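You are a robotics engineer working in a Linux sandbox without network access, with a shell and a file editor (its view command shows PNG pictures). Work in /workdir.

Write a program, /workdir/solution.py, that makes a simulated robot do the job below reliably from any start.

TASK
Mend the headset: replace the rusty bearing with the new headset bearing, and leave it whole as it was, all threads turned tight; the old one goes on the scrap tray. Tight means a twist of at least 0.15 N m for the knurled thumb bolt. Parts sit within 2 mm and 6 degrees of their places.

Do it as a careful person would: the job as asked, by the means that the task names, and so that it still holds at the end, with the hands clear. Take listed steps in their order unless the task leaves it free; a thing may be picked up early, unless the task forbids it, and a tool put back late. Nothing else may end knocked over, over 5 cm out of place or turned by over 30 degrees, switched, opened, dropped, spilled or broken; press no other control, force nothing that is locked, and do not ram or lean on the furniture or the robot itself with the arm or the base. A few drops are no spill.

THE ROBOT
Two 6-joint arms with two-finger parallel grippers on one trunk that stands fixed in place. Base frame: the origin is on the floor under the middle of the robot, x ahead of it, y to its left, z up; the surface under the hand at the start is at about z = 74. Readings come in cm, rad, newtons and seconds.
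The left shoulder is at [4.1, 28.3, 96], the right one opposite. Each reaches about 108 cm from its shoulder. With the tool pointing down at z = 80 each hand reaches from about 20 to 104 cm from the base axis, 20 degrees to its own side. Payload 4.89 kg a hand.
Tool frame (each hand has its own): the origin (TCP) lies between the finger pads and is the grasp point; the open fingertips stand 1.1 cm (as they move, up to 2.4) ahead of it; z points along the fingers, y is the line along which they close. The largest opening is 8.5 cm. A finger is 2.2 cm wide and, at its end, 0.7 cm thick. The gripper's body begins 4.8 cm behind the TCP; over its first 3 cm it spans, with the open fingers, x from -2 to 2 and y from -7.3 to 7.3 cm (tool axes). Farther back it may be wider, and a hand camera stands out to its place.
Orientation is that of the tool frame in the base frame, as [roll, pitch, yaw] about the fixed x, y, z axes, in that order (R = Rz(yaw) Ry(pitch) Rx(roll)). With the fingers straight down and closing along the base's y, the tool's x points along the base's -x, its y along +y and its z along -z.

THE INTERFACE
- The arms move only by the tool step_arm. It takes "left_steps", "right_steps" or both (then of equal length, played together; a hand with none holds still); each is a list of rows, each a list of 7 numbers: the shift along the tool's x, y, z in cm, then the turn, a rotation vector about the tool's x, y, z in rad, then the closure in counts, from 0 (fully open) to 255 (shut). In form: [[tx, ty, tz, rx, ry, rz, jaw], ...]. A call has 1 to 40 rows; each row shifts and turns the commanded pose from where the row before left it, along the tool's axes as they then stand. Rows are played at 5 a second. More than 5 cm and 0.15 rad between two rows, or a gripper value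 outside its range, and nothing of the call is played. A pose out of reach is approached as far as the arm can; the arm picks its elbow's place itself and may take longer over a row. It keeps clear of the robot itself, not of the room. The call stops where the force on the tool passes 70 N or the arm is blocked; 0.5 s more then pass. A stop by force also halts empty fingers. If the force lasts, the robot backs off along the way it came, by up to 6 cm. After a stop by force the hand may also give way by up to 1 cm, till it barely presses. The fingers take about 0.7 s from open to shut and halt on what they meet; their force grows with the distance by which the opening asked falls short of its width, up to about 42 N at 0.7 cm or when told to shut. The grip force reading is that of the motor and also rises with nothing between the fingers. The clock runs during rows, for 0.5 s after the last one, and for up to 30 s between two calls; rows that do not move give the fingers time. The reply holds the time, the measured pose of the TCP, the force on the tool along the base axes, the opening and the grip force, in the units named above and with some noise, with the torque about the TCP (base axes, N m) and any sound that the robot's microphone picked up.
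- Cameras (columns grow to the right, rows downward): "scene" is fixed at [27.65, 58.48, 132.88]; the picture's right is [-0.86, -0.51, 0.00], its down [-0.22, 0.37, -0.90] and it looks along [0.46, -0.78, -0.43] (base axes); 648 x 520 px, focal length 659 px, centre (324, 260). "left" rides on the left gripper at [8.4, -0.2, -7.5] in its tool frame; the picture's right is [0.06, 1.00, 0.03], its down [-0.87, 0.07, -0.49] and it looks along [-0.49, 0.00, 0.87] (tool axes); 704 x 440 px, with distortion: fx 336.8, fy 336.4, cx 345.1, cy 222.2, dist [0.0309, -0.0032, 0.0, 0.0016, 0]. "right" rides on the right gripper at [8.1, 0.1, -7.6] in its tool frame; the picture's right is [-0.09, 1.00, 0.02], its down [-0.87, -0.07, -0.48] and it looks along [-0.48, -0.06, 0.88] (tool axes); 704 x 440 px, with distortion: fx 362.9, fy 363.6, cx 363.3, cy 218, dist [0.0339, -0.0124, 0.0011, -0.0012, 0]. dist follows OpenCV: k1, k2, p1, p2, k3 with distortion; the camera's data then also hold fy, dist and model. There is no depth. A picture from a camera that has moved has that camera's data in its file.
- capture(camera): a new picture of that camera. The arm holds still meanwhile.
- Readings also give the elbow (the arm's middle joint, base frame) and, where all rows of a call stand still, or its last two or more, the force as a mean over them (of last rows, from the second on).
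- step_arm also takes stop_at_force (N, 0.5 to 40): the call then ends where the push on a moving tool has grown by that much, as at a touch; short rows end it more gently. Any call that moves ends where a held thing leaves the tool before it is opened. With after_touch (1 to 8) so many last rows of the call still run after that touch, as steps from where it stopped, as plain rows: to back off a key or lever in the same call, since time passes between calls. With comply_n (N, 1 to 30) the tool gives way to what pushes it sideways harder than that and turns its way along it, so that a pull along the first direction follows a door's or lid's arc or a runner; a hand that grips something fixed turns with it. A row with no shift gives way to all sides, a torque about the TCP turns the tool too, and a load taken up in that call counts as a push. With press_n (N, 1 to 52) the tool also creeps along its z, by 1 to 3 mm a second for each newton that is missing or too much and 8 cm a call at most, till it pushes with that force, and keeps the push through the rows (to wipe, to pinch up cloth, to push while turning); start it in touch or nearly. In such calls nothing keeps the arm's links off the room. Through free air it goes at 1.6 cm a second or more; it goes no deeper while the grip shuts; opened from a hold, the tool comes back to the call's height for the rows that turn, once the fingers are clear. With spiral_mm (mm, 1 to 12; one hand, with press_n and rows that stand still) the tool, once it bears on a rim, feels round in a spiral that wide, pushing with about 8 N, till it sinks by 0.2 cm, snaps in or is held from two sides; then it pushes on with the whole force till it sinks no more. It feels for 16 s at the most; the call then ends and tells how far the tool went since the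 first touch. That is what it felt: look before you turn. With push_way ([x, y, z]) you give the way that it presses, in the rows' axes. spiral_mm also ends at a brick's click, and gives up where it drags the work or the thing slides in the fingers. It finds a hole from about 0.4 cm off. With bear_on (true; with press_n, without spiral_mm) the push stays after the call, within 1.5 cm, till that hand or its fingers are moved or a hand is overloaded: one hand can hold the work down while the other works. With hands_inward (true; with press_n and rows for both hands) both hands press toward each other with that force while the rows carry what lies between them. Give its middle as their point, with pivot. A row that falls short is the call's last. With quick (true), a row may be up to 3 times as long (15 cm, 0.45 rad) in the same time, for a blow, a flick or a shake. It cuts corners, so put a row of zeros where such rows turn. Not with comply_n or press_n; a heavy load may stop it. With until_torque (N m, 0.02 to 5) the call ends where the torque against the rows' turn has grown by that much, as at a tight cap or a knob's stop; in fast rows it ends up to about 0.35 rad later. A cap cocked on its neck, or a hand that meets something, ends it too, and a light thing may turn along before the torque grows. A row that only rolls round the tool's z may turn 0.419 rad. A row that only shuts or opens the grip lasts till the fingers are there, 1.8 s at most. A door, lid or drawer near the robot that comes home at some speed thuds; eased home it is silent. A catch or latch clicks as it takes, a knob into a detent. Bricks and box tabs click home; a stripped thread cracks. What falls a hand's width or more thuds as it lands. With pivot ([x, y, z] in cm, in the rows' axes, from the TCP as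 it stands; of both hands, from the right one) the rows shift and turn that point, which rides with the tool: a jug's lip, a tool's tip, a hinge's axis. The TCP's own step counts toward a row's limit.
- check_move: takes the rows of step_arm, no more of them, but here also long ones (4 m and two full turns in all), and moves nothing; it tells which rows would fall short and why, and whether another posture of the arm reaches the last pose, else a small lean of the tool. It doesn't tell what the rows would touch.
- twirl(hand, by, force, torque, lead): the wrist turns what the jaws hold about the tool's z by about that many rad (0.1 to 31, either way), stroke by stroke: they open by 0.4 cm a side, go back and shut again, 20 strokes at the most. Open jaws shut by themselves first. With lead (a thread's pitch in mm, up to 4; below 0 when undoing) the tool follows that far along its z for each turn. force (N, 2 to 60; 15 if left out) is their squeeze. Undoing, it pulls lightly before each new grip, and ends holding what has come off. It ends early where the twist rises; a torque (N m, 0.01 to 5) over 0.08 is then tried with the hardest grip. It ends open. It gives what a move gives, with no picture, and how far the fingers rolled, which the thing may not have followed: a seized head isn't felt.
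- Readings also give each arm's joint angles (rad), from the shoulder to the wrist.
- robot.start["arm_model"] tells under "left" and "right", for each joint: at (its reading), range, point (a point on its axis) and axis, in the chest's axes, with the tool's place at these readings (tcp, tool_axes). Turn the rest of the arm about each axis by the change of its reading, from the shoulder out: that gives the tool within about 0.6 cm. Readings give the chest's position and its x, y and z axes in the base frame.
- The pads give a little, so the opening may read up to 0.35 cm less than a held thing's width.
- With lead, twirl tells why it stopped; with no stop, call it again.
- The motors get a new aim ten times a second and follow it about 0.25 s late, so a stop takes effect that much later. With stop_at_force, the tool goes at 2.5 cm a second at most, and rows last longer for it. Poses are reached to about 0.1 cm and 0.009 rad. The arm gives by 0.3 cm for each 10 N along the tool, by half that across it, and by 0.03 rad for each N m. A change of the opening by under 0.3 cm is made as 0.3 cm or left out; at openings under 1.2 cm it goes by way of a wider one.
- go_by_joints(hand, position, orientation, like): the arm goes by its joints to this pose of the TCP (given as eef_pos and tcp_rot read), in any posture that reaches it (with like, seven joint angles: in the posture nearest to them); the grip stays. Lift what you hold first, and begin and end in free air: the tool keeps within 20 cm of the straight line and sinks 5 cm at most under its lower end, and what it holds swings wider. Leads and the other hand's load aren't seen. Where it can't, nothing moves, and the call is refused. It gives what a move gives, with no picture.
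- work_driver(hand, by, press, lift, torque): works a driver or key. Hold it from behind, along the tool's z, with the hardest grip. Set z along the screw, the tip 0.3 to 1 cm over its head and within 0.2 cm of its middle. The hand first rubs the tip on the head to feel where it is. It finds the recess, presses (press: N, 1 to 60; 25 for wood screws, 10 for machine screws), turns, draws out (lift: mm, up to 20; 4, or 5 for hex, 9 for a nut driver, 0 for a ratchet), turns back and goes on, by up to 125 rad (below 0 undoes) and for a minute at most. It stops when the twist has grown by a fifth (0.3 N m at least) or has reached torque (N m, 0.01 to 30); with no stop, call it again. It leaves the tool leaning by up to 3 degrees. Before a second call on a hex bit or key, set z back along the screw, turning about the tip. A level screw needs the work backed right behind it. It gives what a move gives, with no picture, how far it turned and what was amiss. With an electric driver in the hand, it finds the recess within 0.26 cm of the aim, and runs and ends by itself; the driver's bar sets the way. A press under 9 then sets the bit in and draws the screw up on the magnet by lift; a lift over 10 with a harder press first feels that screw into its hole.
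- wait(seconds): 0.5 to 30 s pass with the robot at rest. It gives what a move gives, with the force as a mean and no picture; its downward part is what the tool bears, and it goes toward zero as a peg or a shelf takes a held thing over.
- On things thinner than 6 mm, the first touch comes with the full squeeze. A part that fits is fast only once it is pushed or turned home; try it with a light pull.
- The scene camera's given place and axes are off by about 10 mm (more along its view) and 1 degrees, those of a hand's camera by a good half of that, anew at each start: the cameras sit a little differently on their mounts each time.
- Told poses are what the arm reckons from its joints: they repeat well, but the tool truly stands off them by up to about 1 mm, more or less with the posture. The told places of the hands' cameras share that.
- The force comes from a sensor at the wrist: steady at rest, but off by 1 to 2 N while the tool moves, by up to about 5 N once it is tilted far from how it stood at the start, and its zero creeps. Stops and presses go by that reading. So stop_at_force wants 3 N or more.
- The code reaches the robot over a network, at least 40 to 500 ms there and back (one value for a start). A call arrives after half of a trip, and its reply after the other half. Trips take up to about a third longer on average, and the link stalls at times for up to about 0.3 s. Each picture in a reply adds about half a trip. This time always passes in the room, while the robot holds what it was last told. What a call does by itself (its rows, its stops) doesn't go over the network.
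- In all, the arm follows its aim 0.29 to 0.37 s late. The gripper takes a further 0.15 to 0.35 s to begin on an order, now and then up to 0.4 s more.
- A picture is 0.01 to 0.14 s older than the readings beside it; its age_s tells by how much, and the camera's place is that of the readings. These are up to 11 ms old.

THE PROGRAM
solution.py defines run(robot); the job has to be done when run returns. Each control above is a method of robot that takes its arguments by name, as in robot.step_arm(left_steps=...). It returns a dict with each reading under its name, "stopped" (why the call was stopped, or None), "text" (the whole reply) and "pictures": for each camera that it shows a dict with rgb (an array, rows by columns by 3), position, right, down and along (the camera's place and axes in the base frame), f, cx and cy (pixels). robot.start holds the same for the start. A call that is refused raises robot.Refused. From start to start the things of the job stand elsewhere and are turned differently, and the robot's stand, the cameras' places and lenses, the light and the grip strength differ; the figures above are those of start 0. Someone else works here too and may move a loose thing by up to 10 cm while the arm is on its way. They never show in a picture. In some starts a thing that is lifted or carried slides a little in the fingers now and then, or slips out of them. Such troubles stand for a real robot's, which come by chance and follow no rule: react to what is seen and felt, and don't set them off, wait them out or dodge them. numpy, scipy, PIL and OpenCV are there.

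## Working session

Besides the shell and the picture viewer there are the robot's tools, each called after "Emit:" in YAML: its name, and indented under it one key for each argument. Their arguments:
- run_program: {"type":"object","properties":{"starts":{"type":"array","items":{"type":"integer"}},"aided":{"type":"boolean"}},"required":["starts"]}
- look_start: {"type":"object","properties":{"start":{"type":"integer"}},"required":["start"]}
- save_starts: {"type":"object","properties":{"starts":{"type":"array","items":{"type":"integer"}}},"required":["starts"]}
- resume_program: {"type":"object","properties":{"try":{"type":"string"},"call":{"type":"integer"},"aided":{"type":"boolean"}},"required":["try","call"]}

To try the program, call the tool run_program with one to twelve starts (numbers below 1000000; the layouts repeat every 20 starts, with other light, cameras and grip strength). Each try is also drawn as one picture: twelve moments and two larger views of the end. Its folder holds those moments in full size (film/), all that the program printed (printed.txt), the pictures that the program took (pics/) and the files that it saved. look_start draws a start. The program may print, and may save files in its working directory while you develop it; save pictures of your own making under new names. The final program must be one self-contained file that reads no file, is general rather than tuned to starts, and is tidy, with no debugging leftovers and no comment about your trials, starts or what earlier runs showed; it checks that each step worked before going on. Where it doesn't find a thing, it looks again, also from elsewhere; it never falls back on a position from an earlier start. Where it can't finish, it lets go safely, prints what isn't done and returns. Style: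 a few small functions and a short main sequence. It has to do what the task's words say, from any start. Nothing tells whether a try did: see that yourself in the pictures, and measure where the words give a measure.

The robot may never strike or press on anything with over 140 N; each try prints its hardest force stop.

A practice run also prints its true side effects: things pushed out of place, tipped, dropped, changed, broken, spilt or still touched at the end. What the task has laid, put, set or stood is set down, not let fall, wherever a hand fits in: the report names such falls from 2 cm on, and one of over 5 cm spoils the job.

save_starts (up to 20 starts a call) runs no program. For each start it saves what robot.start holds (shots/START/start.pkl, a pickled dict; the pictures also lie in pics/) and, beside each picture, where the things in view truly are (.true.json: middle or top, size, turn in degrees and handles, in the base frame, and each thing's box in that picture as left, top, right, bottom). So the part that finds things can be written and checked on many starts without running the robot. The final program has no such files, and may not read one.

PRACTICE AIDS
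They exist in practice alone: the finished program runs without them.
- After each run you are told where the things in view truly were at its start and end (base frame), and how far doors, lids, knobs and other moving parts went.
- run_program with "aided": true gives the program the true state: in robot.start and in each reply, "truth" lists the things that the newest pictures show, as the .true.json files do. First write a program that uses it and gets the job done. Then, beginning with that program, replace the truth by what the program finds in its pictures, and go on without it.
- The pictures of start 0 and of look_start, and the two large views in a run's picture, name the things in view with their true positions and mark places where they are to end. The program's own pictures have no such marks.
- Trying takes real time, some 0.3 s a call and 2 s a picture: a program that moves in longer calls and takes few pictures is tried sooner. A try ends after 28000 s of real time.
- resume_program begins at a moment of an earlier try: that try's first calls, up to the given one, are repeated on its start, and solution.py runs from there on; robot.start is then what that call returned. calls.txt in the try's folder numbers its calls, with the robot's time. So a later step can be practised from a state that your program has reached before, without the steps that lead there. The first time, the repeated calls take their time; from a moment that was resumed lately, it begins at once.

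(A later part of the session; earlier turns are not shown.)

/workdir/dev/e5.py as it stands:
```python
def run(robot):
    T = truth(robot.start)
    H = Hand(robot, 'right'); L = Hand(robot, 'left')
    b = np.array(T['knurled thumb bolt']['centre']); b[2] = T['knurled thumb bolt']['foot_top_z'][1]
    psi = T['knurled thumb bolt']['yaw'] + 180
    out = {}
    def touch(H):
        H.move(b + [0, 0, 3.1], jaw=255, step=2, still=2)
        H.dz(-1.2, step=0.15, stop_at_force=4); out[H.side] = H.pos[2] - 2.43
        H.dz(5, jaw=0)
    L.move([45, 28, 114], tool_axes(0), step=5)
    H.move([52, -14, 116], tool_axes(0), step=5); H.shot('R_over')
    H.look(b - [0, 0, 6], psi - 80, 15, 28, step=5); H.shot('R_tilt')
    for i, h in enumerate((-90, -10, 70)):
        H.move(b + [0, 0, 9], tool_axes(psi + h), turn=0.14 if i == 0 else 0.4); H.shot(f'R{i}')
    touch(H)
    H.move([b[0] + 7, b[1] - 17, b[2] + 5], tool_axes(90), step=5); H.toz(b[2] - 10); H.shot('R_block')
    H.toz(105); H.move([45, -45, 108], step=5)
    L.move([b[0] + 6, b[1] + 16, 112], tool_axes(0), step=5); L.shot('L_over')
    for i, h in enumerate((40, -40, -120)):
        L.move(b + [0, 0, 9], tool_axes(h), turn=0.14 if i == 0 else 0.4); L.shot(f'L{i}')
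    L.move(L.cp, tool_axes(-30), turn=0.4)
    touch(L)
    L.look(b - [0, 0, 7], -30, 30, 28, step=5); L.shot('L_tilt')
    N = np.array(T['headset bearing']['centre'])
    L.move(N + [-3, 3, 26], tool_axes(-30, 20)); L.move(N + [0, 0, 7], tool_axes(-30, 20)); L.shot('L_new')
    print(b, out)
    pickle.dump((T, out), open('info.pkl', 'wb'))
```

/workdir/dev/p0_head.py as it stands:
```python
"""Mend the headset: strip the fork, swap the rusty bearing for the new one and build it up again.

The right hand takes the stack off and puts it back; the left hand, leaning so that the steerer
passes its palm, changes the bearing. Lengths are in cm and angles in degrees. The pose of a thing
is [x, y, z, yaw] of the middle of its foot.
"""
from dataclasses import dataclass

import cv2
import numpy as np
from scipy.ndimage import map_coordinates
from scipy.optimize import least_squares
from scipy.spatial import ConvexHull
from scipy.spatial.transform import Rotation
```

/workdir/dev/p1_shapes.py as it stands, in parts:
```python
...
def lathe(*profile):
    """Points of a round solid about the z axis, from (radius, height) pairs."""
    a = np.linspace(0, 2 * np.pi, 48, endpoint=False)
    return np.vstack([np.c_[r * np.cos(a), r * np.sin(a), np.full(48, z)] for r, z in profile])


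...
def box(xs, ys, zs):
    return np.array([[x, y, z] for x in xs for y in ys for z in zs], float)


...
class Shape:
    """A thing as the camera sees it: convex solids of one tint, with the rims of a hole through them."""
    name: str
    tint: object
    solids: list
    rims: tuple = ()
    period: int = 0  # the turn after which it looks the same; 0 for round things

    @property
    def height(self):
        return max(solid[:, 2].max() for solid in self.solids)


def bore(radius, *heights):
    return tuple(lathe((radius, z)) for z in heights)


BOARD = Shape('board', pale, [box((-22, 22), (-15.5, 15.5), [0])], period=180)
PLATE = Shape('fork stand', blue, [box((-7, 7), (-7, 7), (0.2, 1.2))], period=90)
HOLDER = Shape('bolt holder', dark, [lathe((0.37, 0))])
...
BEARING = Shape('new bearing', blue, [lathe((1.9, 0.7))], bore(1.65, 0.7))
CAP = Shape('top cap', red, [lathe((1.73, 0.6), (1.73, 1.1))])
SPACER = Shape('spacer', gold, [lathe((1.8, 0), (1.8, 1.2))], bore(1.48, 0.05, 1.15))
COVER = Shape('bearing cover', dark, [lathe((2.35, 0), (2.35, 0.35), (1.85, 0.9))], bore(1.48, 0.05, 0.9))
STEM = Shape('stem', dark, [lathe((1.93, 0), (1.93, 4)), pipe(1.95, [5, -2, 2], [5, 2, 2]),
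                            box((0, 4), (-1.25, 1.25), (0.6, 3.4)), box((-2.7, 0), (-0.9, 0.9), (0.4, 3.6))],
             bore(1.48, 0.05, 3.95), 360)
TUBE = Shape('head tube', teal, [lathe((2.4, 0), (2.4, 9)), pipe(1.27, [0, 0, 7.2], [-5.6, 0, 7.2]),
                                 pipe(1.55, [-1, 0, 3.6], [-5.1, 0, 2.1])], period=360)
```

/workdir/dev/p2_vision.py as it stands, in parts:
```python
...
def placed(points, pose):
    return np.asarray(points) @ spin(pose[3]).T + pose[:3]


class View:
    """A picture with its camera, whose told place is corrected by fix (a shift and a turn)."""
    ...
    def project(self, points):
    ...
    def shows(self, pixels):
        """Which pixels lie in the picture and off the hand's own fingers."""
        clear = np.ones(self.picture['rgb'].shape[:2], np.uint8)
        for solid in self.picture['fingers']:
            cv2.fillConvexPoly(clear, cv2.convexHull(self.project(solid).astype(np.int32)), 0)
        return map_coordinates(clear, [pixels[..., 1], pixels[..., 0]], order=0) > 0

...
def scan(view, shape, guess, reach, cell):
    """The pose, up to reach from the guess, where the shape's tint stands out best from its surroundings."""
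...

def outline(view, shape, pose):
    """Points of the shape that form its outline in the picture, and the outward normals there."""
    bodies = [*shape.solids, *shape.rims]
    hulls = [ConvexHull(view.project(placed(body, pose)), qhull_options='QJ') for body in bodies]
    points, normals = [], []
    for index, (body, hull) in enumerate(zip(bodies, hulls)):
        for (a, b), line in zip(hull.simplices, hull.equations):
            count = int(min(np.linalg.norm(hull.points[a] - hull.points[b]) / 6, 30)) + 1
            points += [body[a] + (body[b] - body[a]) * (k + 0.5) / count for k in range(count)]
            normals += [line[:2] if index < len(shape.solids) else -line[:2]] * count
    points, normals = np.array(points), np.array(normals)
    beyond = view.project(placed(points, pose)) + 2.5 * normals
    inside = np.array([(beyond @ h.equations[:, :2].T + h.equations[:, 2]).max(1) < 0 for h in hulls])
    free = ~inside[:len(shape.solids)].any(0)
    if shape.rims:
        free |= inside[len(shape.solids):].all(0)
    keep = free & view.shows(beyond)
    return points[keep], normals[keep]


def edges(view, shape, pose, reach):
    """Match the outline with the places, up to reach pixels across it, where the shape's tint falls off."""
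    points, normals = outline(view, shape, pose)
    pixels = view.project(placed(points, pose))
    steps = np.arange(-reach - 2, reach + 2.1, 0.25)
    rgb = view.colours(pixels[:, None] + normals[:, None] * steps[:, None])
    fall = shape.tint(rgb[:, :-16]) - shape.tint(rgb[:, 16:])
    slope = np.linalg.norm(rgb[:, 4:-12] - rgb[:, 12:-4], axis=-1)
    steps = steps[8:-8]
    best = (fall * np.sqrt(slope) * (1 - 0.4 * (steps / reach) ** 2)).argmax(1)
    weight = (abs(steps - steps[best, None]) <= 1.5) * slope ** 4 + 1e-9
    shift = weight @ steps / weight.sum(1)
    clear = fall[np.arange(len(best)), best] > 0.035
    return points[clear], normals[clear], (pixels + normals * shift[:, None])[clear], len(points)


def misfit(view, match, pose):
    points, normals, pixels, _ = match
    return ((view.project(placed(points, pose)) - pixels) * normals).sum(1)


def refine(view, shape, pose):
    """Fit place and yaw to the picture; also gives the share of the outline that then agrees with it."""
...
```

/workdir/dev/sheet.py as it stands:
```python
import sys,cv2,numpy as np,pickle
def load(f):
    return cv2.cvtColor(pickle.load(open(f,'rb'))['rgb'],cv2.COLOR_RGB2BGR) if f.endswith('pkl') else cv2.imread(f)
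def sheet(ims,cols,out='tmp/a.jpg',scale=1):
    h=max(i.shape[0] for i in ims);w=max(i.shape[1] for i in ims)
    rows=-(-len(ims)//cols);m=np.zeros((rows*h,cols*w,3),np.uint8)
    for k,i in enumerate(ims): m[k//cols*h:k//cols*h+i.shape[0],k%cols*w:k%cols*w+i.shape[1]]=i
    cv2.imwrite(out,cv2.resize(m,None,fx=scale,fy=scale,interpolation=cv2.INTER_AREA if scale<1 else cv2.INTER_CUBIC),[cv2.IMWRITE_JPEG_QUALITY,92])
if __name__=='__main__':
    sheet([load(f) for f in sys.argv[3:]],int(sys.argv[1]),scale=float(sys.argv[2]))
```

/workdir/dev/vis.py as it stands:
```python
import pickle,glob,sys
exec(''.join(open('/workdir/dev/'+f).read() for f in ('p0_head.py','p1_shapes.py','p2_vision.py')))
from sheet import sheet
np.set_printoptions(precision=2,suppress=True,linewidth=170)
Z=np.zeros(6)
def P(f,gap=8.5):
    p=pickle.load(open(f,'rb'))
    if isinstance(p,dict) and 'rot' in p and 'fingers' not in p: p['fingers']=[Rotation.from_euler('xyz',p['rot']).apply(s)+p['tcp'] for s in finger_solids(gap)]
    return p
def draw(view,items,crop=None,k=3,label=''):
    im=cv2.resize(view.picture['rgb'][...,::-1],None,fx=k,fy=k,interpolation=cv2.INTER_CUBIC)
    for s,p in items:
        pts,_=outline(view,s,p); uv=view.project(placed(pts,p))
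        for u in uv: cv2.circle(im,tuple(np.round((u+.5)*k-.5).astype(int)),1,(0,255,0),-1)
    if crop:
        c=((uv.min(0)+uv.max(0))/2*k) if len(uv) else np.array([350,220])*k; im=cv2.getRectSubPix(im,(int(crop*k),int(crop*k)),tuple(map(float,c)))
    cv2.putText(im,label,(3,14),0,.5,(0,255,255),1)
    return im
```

```bash
cd /workdir; cat > tmp/t.py <<'EOF'
import sys; sys.path.insert(0,'dev')
from vis import *
import json,time
def calibrate(pictures, stand, touch=None):
    marks=[(PLATE,np.zeros(4)),(CAP,np.array([0,0,19.25,0]))]
    state=np.r_[np.zeros(6),stand,0,0]
    ex=lambda s,m:m+([0,0,s[10],0] if m[2]==0 else 0)
    for reach in (24,12,6,3,3):
        matches=[[edges(View(p,state[:6]),s,state[6:10]+ex(state,m),reach) for s,m in marks] for p in pictures]
        def res(s):
            r=[]
            for p,ms in zip(pictures,matches):
                v=View(p,s[:6])
                r+=[misfit(v,mm,s[6:10]+ex(s,m)) for mm,(_,m) in zip(ms,marks)]
            return np.concatenate(r+[s[:6],s[10:]*FREE]+([[(s[8]-touch)*300]] if touch else []))
        r=least_squares(res,state,loss='soft_l1' if reach>6 else 'cauchy',f_scale=reach/4); state=r.x
    return state,np.median(abs(r.fun)),[[len(m[0])*10//m[3] if m[3] else -1 for m in ms] for ms in matches]
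ims=[]
FREE=1
for d in sorted(glob.glob('runs/006*')):
    T,o=P(d+'/info.pkl'); b=T['knurled thumb bolt']; t0=time.time()
    v=View(P(d+'/R_over.pkl'),Z)
    p=scan(v,PLATE,np.array([60,-12,75.2,-90]),25,.3); p,q=refine(v,PLATE,p)
    for h,names in (('right',['R_over','R_tilt','R0','R1','R2']),('left',['L_over','L_tilt','L0','L1','L2'])):
        pics=[P(f'{d}/{n}.pkl') for n in names]
        s,m,c=calibrate(pics,p)
        print(d[-2:],h[0],s[:6],s[6:8]-b['centre'][:2],'dz',round(s[8]+21.95-o[h],2),'yaw',round(s[9]-b['yaw'],1),'plate',round(s[10],2),round(m,2),round(time.time()-t0,1))
        pickle.dump(s,open(f'{d}/cal_{h}.pkl'.replace('runs/','tmp/').replace('/cal','_cal'),'wb'))
        if h=='right' and d[-2:] in('22','27','30','37'):
            v=View(pics[3],s[:6]); ims+=[draw(v,[(PLATE,s[6:10])],200,2,d[-2:]),draw(v,[(CAP,s[6:10]+[0,0,19.25,0])],100,4),draw(View(pics[2],s[:6]),[(STEM,s[6:10]+[0,0,15.85,0])],200,2)]
sheet(ims[0::3]+ims[1::3]+ims[2::3],4)
EOF
python3 tmp/t.py
```

```text
21 r [-0.23 -0.39  0.25 -0.15 -0.29 -0.34] [0.08 0.02] dz 0.03 yaw -0.6 plate 0.17 0.23 0.5
21 l [ 0.42  0.36 -0.74  0.26 -0.04 -0.13] [ 0.06 -0.05] dz 0.08 yaw -0.4 plate 0.07 0.41 0.8
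22 r [ 0.48 -0.23 -1.47 -0.39 -0.53  0.25] [-0.03  0.01] dz -0.08 yaw 0.1 plate 0.09 0.27 0.5
22 l [-0.35 -0.27 -0.67 -0.81 -0.3  -0.41] [-0.04 -0.04] dz 0.07 yaw -0.1 plate 0.03 0.37 0.8
24 r [-0.39  0.49 -2.87 -1.38 -0.06 -0.74] [0.   0.03] dz 0.91 yaw 1.0 plate 0.6 0.32 0.5
24 l [-0.49  0.38 -0.63 -0.88 -0.21  0.17] [-0.03 -0.01] dz 0.62 yaw 0.2 plate 0.61 0.47 0.8
27 r [-0.47 -0.16  0.01  0.37 -0.06  0.11] [ 0.02 -0.05] dz 0.14 yaw 0.0 plate 0.07 0.28 0.6
27 l [ 0.23 -0.62 -0.26 -1.04 -0.12  0.13] [-0.03 -0.04] dz 0.55 yaw -0.3 plate 0.53 0.41 0.9
30 r [ 0.47 -0.04 -0.87  0.42 -0.15  0.23] [0.05 0.02] dz -0.02 yaw 0.1 plate 0.09 0.26 0.5
30 l [ 0.02  0.24  0.25 -0.    0.49 -0.2 ] [ 0.05 -0.02] dz 0.01 yaw -0.1 plate 0.09 0.29 0.8
31 r [-0.14  0.01  0.81 -0.64 -0.1   0.69] [0.04 0.03] dz -0.01 yaw -0.5 plate 0.08 0.28 0.5
31 l [-0.59 -0.41  0.8  -0.53  0.52  0.18] [-0.01 -0.03] dz 0.01 yaw -0.6 plate 0.08 0.37 0.8
32 r [-0.14 -0.05 -1.45 -0.84  0.87 -0.16] [0.08 0.01] dz 1.37 yaw 0.3 plate 0.29 0.35 0.6
32 l [-0.18 -0.24 -0.61 -0.22  0.31  0.04] [0.08 0.02] dz -0.0 yaw 0.1 plate 0.06 0.34 0.9
34 r [-0.15  0.15 -2.07  0.08 -0.29 -0.16] [ 0.06 -0.01] dz 1.32 yaw -0.0 plate 0.2 0.31 0.6
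34 l [-0.62 -0.38 -1.29  0.05  0.54 -0.1 ] [-0.02 -0.09] dz 0.59 yaw -0.1 plate 0.58 0.42 1.0
35 r [ 0.28  0.18 -0.72 -0.17  0.18  0.25] [0.06 0.06] dz 1.33 yaw -0.4 plate 0.17 0.25 0.5
35 l [-0.09  0.41 -0.61 -0.33 -0.09  0.83] [ 0.04 -0.02] dz 0.63 yaw -0.6 plate 0.43 0.49 1.0
37 r [-0.16 -0.1  -0.06 -0.03  0.24 -0.23] [ 0.03 -0.05] dz -0.03 yaw 0.1 plate 0.11 0.26 0.5
37 l [ 0.53  0.26 -0.78 -0.39 -0.15 -0.12] [ 0.09 -0.07] dz 0.65 yaw -0.5 plate 0.51 0.45 0.8
38 r [-0.11  0.17 -0.22  0.13  0.09 -0.3 ] [ 0.05 -0.01] dz -0.09 yaw 0.2 plate 0.09 0.2 0.5
38 l [ 0.08  0.06 -2.92 -0.45 -0.45  0.12] [-0.12 -0.05] dz 0.61 yaw -0.4 plate 0.6 0.39 0.7
39 r [ 0.55 -0.31  1.13 -0.56 -0.15  0.18] [-0.   -0.04] dz -0.1 yaw -0.3 plate 0.1 0.27 0.5
39 l [-0.31 -0.66 -0.3  -0.14  0.37 -0.04] [ 0.03 -0.04] dz 0.08 yaw 0.0 plate 0.08 0.37 0.8
```

View /workdir/tmp/a.jpg

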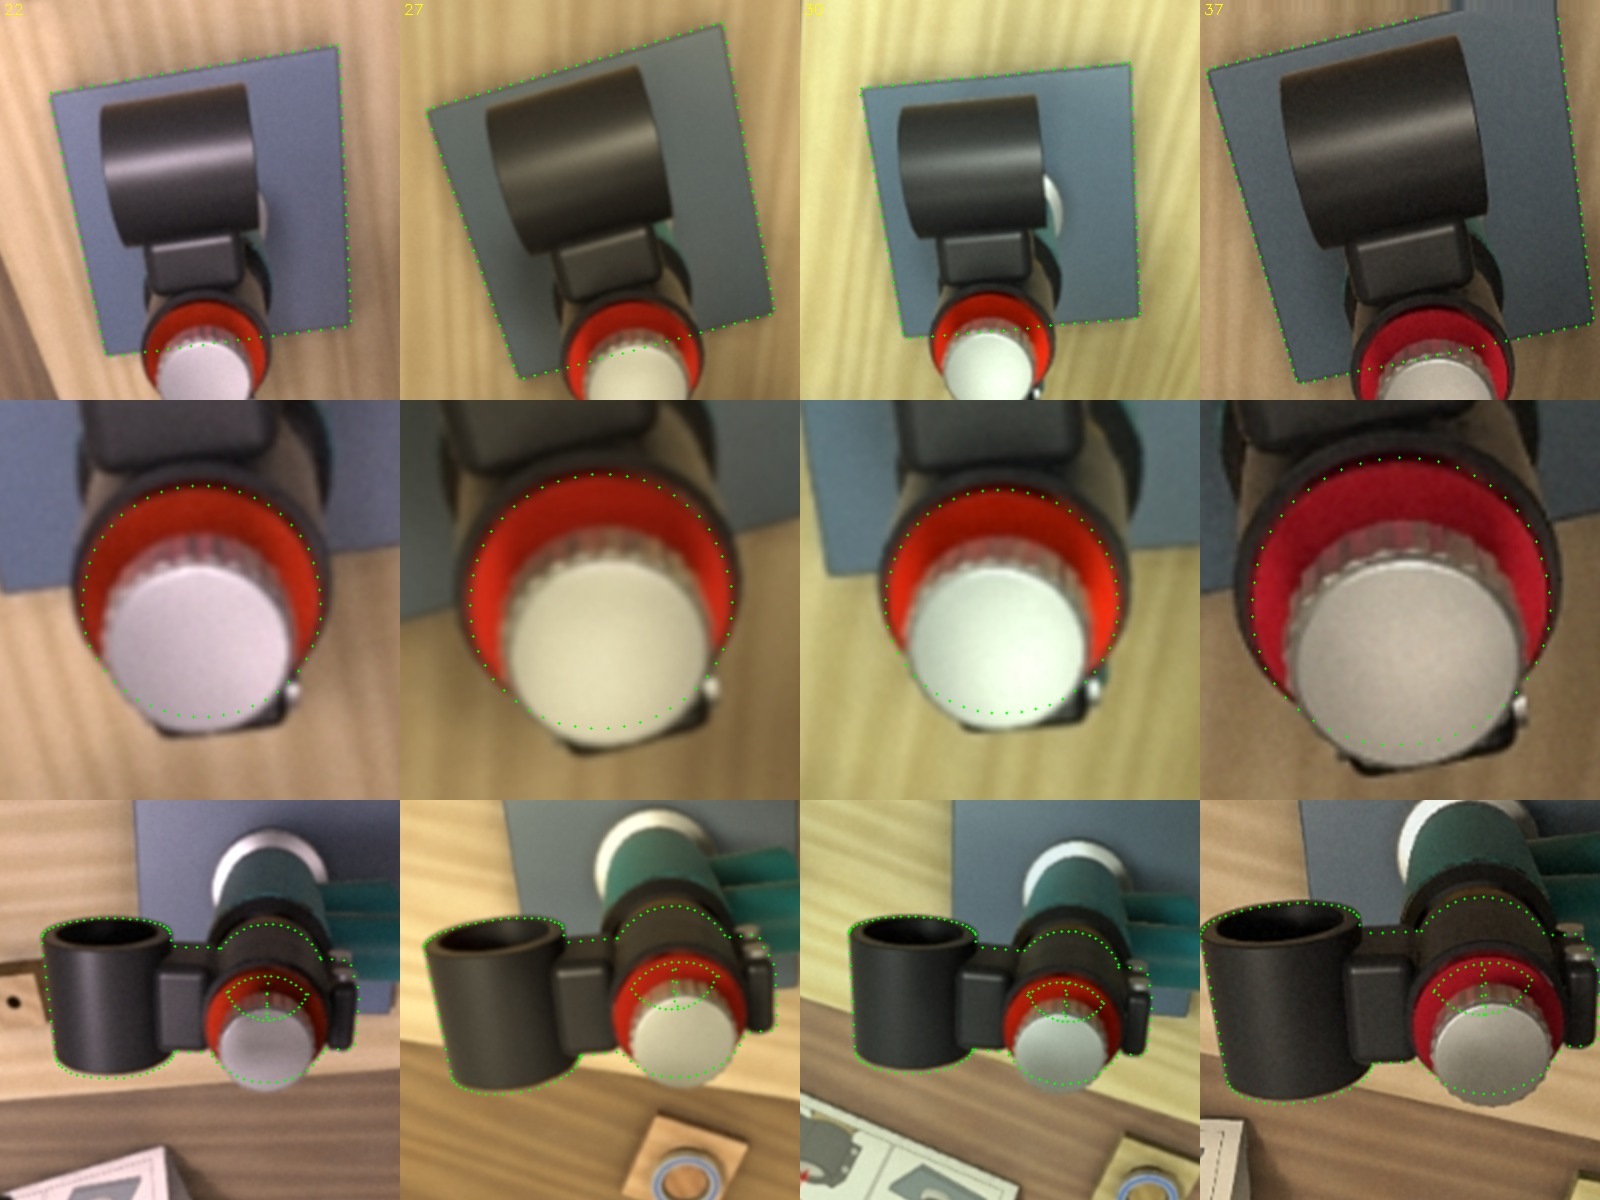

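```bash
cd /workdir; python3 - <<'EOF'
s=open('dev/p1_shapes.py').read()
s=s.replace("0 for round things\n","0 for round things\n    screens: tuple = ()  # solids of other things that hide a part of it\n")
s=s.replace("(0.2, 1.2))]","(0.3, 1.28))]").replace("box((0, 4)","box((1.6, 4)").replace("(-2.7, 0)","(-2.7, -1.6)")
s=s.replace("SPACER = ","BOLTED_CAP = Shape('top cap', red, CAP.solids, screens=(lathe((1.4, 1.7), (1.4, 2.8)),))\nSPACER = ")
s=s.replace("CAP = Shape('top cap', red, [","BOLT = Shape('thumb bolt', blue, [lathe((1.22, 4))])\nCAP = Shape('top cap', red, [")
s=s.rstrip()+"""
TUBE_SEAL = Shape('head tube', dark, [lathe((1.9, 9))], bore(1.68, 9))
STEERER = Shape('steerer', pale, [lathe((1.4, 0))], bore(1.2, 0))


"""
open('dev/p1_shapes.py','w').write(s)
s=open('dev/p2_vision.py').read()
a=s.index("def outline"); b=s.index("def edges")
s=s[:a]+'''def outline(view, shape, pose):
    """Points of the shape that form its outline in the picture, and the outward normals there."""
    solids, rims, screens = ([ConvexHull(view.project(placed(body, pose)), qhull_options='QJ') for body in bodies]
                             for bodies in (shape.solids, shape.rims, shape.screens))
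    points, normals = [], []
    for body, hull in zip([*shape.solids, *shape.rims], solids + rims):
        for (a, b), line in zip(hull.simplices, hull.equations):
            count = int(min(np.linalg.norm(hull.points[a] - hull.points[b]) / 6, 30)) + 1
            points += [body[a] + (body[b] - body[a]) * (k + 0.5) / count for k in range(count)]
            normals += [-line[:2] if hull in rims else line[:2]] * count
    points, normals = np.array(points), np.array(normals)
    beyond = view.project(placed(points, pose)) + 2.5 * normals

    def within(hulls):
        return sum((beyond @ hull.equations[:, :2].T + hull.equations[:, 2]).max(1) < 0 for hull in hulls)

    free = (within(solids) == 0) | (within(rims) == max(len(rims), 1))
    keep = free & (within(screens) == 0) & view.shows(beyond)
    return points[keep], normals[keep]


'''+s[b:]
s+='''def calibrate(pictures, stand, height_known):
    """Fit the camera's mounting error and the pose of the fork stand to views of the whole headset.

    Also gives the share of the outlines that then agrees with the pictures.
    """
    plate, cap = (PLATE, np.zeros(4)), (BOLTED_CAP, np.array([0, 0, 19.25, 0]))
    state = np.r_[np.zeros(6), stand]
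    for reach, marks in [(24, [plate]), (10, [plate]), *((r, [plate, cap]) for r in (16, 8, 4, 3))]:
        matches = [[(edges(View(p, state[:6]), shape, state[6:] + up, reach), up) for shape, up in marks]
                   for p in pictures]

        def errors(s):
            views = [View(p, s[:6]) for p in pictures]
            return np.concatenate([misfit(v, m, s[6:] + up) for v, ms in zip(views, matches) for m, up in ms])

        free = np.delete(np.eye(10), [8] if height_known else [], 0)
        state = state + least_squares(lambda d: np.r_[errors(state + d @ free), (state + d @ free)[:6]],
                                      np.zeros(len(free)), loss='cauchy', f_scale=reach / 4).x @ free
    return state[:6], state[6:], (abs(errors(state)) < 1.5).sum() / sum(m[3] for ms in matches for m, _ in ms)


'''
open('dev/p2_vision.py','w').write(s)
EOF
cat > tmp/t.py <<'EOF'
import sys; sys.path.insert(0,'dev')
from vis import *
for d in sorted(glob.glob('runs/006*')):
    T,o=P(d+'/info.pkl'); b=T['knurled thumb bolt']
    v=View(P(d+'/R_over.pkl'),Z)
    p=scan(v,PLATE,np.array([60,-12,75.2,-90]),25,.3); p,q=refine(v,PLATE,p)
    for h,names in (('right',['R_over','R_tilt','R0','R1','R2']),('left',['L_over','L_tilt','L0','L1','L2'])):
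        pics=[P(f'{d}/{n}.pkl') for n in names]
        f,s,q=calibrate(pics,p,False); dz=s[2]+21.95-o[h]; s[2]=o[h]-21.95
        f2,s2,q2=calibrate(pics,s,True)
        print(d[-2:],h[0],f2[:3],s2[:2]-b['centre'][:2],'dz',round(dz,2),round(q2,2),end=' | ')
        pickle.dump((f2,s2),open(f'tmp/cal_{d[-2:]}{h[0]}.pkl','wb'))
    print()
d='runs/002_start0/'
f,s,q=calibrate([P(d+f'right{i}.pkl') for i in (1,2,3,4,5,6)],np.array([62.9,-7,75.2,-105]),True); print(f,s,q)
d='runs/004_start0/'; e='runs/005_start0/'
ims=[]
for n,g,sh,p in [(d+'bolt_parked',4.6,BOLT,[70.2,-23.8,75.75,0]),(d+'cap_parked',5,CAP,[51.1,-22.1,75.2,0]),(d+'stem_parked',5.3,STEM,[60.05,-20.05,75.2,-105]),(d+'spacer_parked',5,SPACER,[51,-13,75.2,0]),(d+'cover_parked',6.2,COVER,[50.5,-4,75.2,0]),(e+'tube_parked',6.2,TUBE,[54.1,-35.1,74,-105]),(e+'tube_parked',6.2,TUBE_SEAL,[54.1,-35.1,74,-105]),(e+'bare',6.2,STEERER,[62.9,-7,94.8,0])]:
    v=View(P(n+'.pkl',g),f); p=np.array(p,float); p1=scan(v,sh,p+[1,1,0,0],4,.12); p2,q=refine(v,sh,p1); print(sh.name,p1-p,p2,round(q,2))
    k=1.3 if sh in(STEM,TUBE) else 3
    ims.append(draw(v,[(sh,p2)],360/k,k))
for st in ('22','27','30','37'):
    f,s=P(f'tmp/cal_{st}l.pkl'); T,o=P(f'runs/006_start{st}/info.pkl'); v=View(P(f'runs/006_start{st}/L_new.pkl'),f)
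    p=np.r_[T['headset bearing']['centre'][:2],s[2]+.8,0]; p2,q=refine(v,BEARING,p); print(p2-p,q); ims.append(draw(v,[(BEARING,p2)],120,3))
sheet(ims,4)
EOF
python3 tmp/t.py
```

```text
21 r [-0.24 -0.37  0.35] [0.08 0.03] dz 0.04 0.81 | 21 l [ 0.41  0.33 -0.65] [ 0.06 -0.05] dz 0.07 0.76 | 
22 r [ 0.48 -0.19 -1.54] [-0.03  0.01] dz 1.33 0.74 | 22 l [-0.33 -0.35 -0.61] [-0.04 -0.05] dz 0.04 0.74 | 
24 r [-0.28  0.21 -1.55] [0.   0.02] dz 0.07 0.77 | 24 l [-0.51  0.11  0.36] [-0.03  0.01] dz 1.18 0.78 | 
27 r [-0.47 -0.22  0.14] [ 0.03 -0.05] dz 0.13 0.79 | 27 l [ 0.09 -0.62  0.71] [-0.   -0.05] dz -0.03 0.75 | 
30 r [ 0.47 -0.03 -0.88] [0.05 0.02] dz -0.01 0.81 | 30 l [0.02 0.23 0.27] [ 0.05 -0.02] dz 0.01 0.8 | 
31 r [-0.14  0.01  0.8 ] [0.04 0.03] dz -0.01 0.78 | 31 l [-0.59 -0.41  0.81] [-0.01 -0.03] dz 0.0 0.8 | 
32 r [-0.09 -0.56 -0.  ] [0.08 0.01] dz 1.57 0.75 | 32 l [-0.16 -0.31 -0.64] [0.08 0.02] dz -0.0 0.74 | 
34 r [-0.22 -0.43 -0.81] [ 0.06 -0.01] dz 1.36 0.78 | 34 l [-0.66 -0.52 -0.27] [-0.01 -0.1 ] dz 1.14 0.82 | 
35 r [ 0.21 -0.43  0.51] [0.06 0.07] dz 1.42 0.79 | 35 l [-0.1   0.14  0.27] [ 0.04 -0.01] dz 0.22 0.73 | 
37 r [-0.16 -0.08 -0.06] [ 0.03 -0.05] dz 1.53 0.78 | 37 l [ 0.52 -0.14  0.12] [ 0.08 -0.08] dz 0.15 0.76 | 
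38 r [-0.11  0.22 -0.3 ] [ 0.05 -0.01] dz 1.43 0.77 | 38 l [ 0.03 -0.05 -1.9 ] [-0.12 -0.06] dz 1.18 0.75 | 
39 r [ 0.54 -0.25  1.05] [-0.   -0.04] dz -0.11 0.73 | 39 l [-0.32 -0.7  -0.21] [ 0.03 -0.04] dz 0.07 0.78 | 
[-0.02 -0.18 -0.04  0.41  0.06  0.51] [  62.98   -7.03   75.2  -105.25] 0.8118421052631579
thumb bolt [-0.2  -0.44  0.    0.  ] [ 70.22 -23.99  75.75   0.  ] 0.94
top cap [-0.08 -0.08  0.    0.  ] [ 51.08 -22.19  75.2    0.  ] 0.98
stem [-0.08 -0.08  0.    0.  ] [  60.09  -20.15   75.2  -105.23] 0.81
spacer [ 0.04 -0.08  0.    0.  ] [ 51.02 -13.09  75.2    0.  ] 0.98
bearing cover [ 0.04 -0.08  0.    0.  ] [50.55 -4.04 75.2   0.  ] 0.97
head tube [-0.32 -0.68  0.    0.  ] [  54.05  -35.38   74.   -105.24] 0.94
head tube [-0.32 -0.68  0.    0.  ] [  54.06  -35.35   74.   -105.  ] 1.0
steerer [ 0.16 -0.08  0.    0.  ] [62.94 -7.12 94.8   0.  ] 0.81
[-0.01 -0.05  0.    0.  ] 1.0
[-0.11 -0.01  0.    0.  ] 1.0
[ 0.03 -0.04  0.    0.  ] 1.0
[-0.08  0.07  0.    0.  ] 1.0
```

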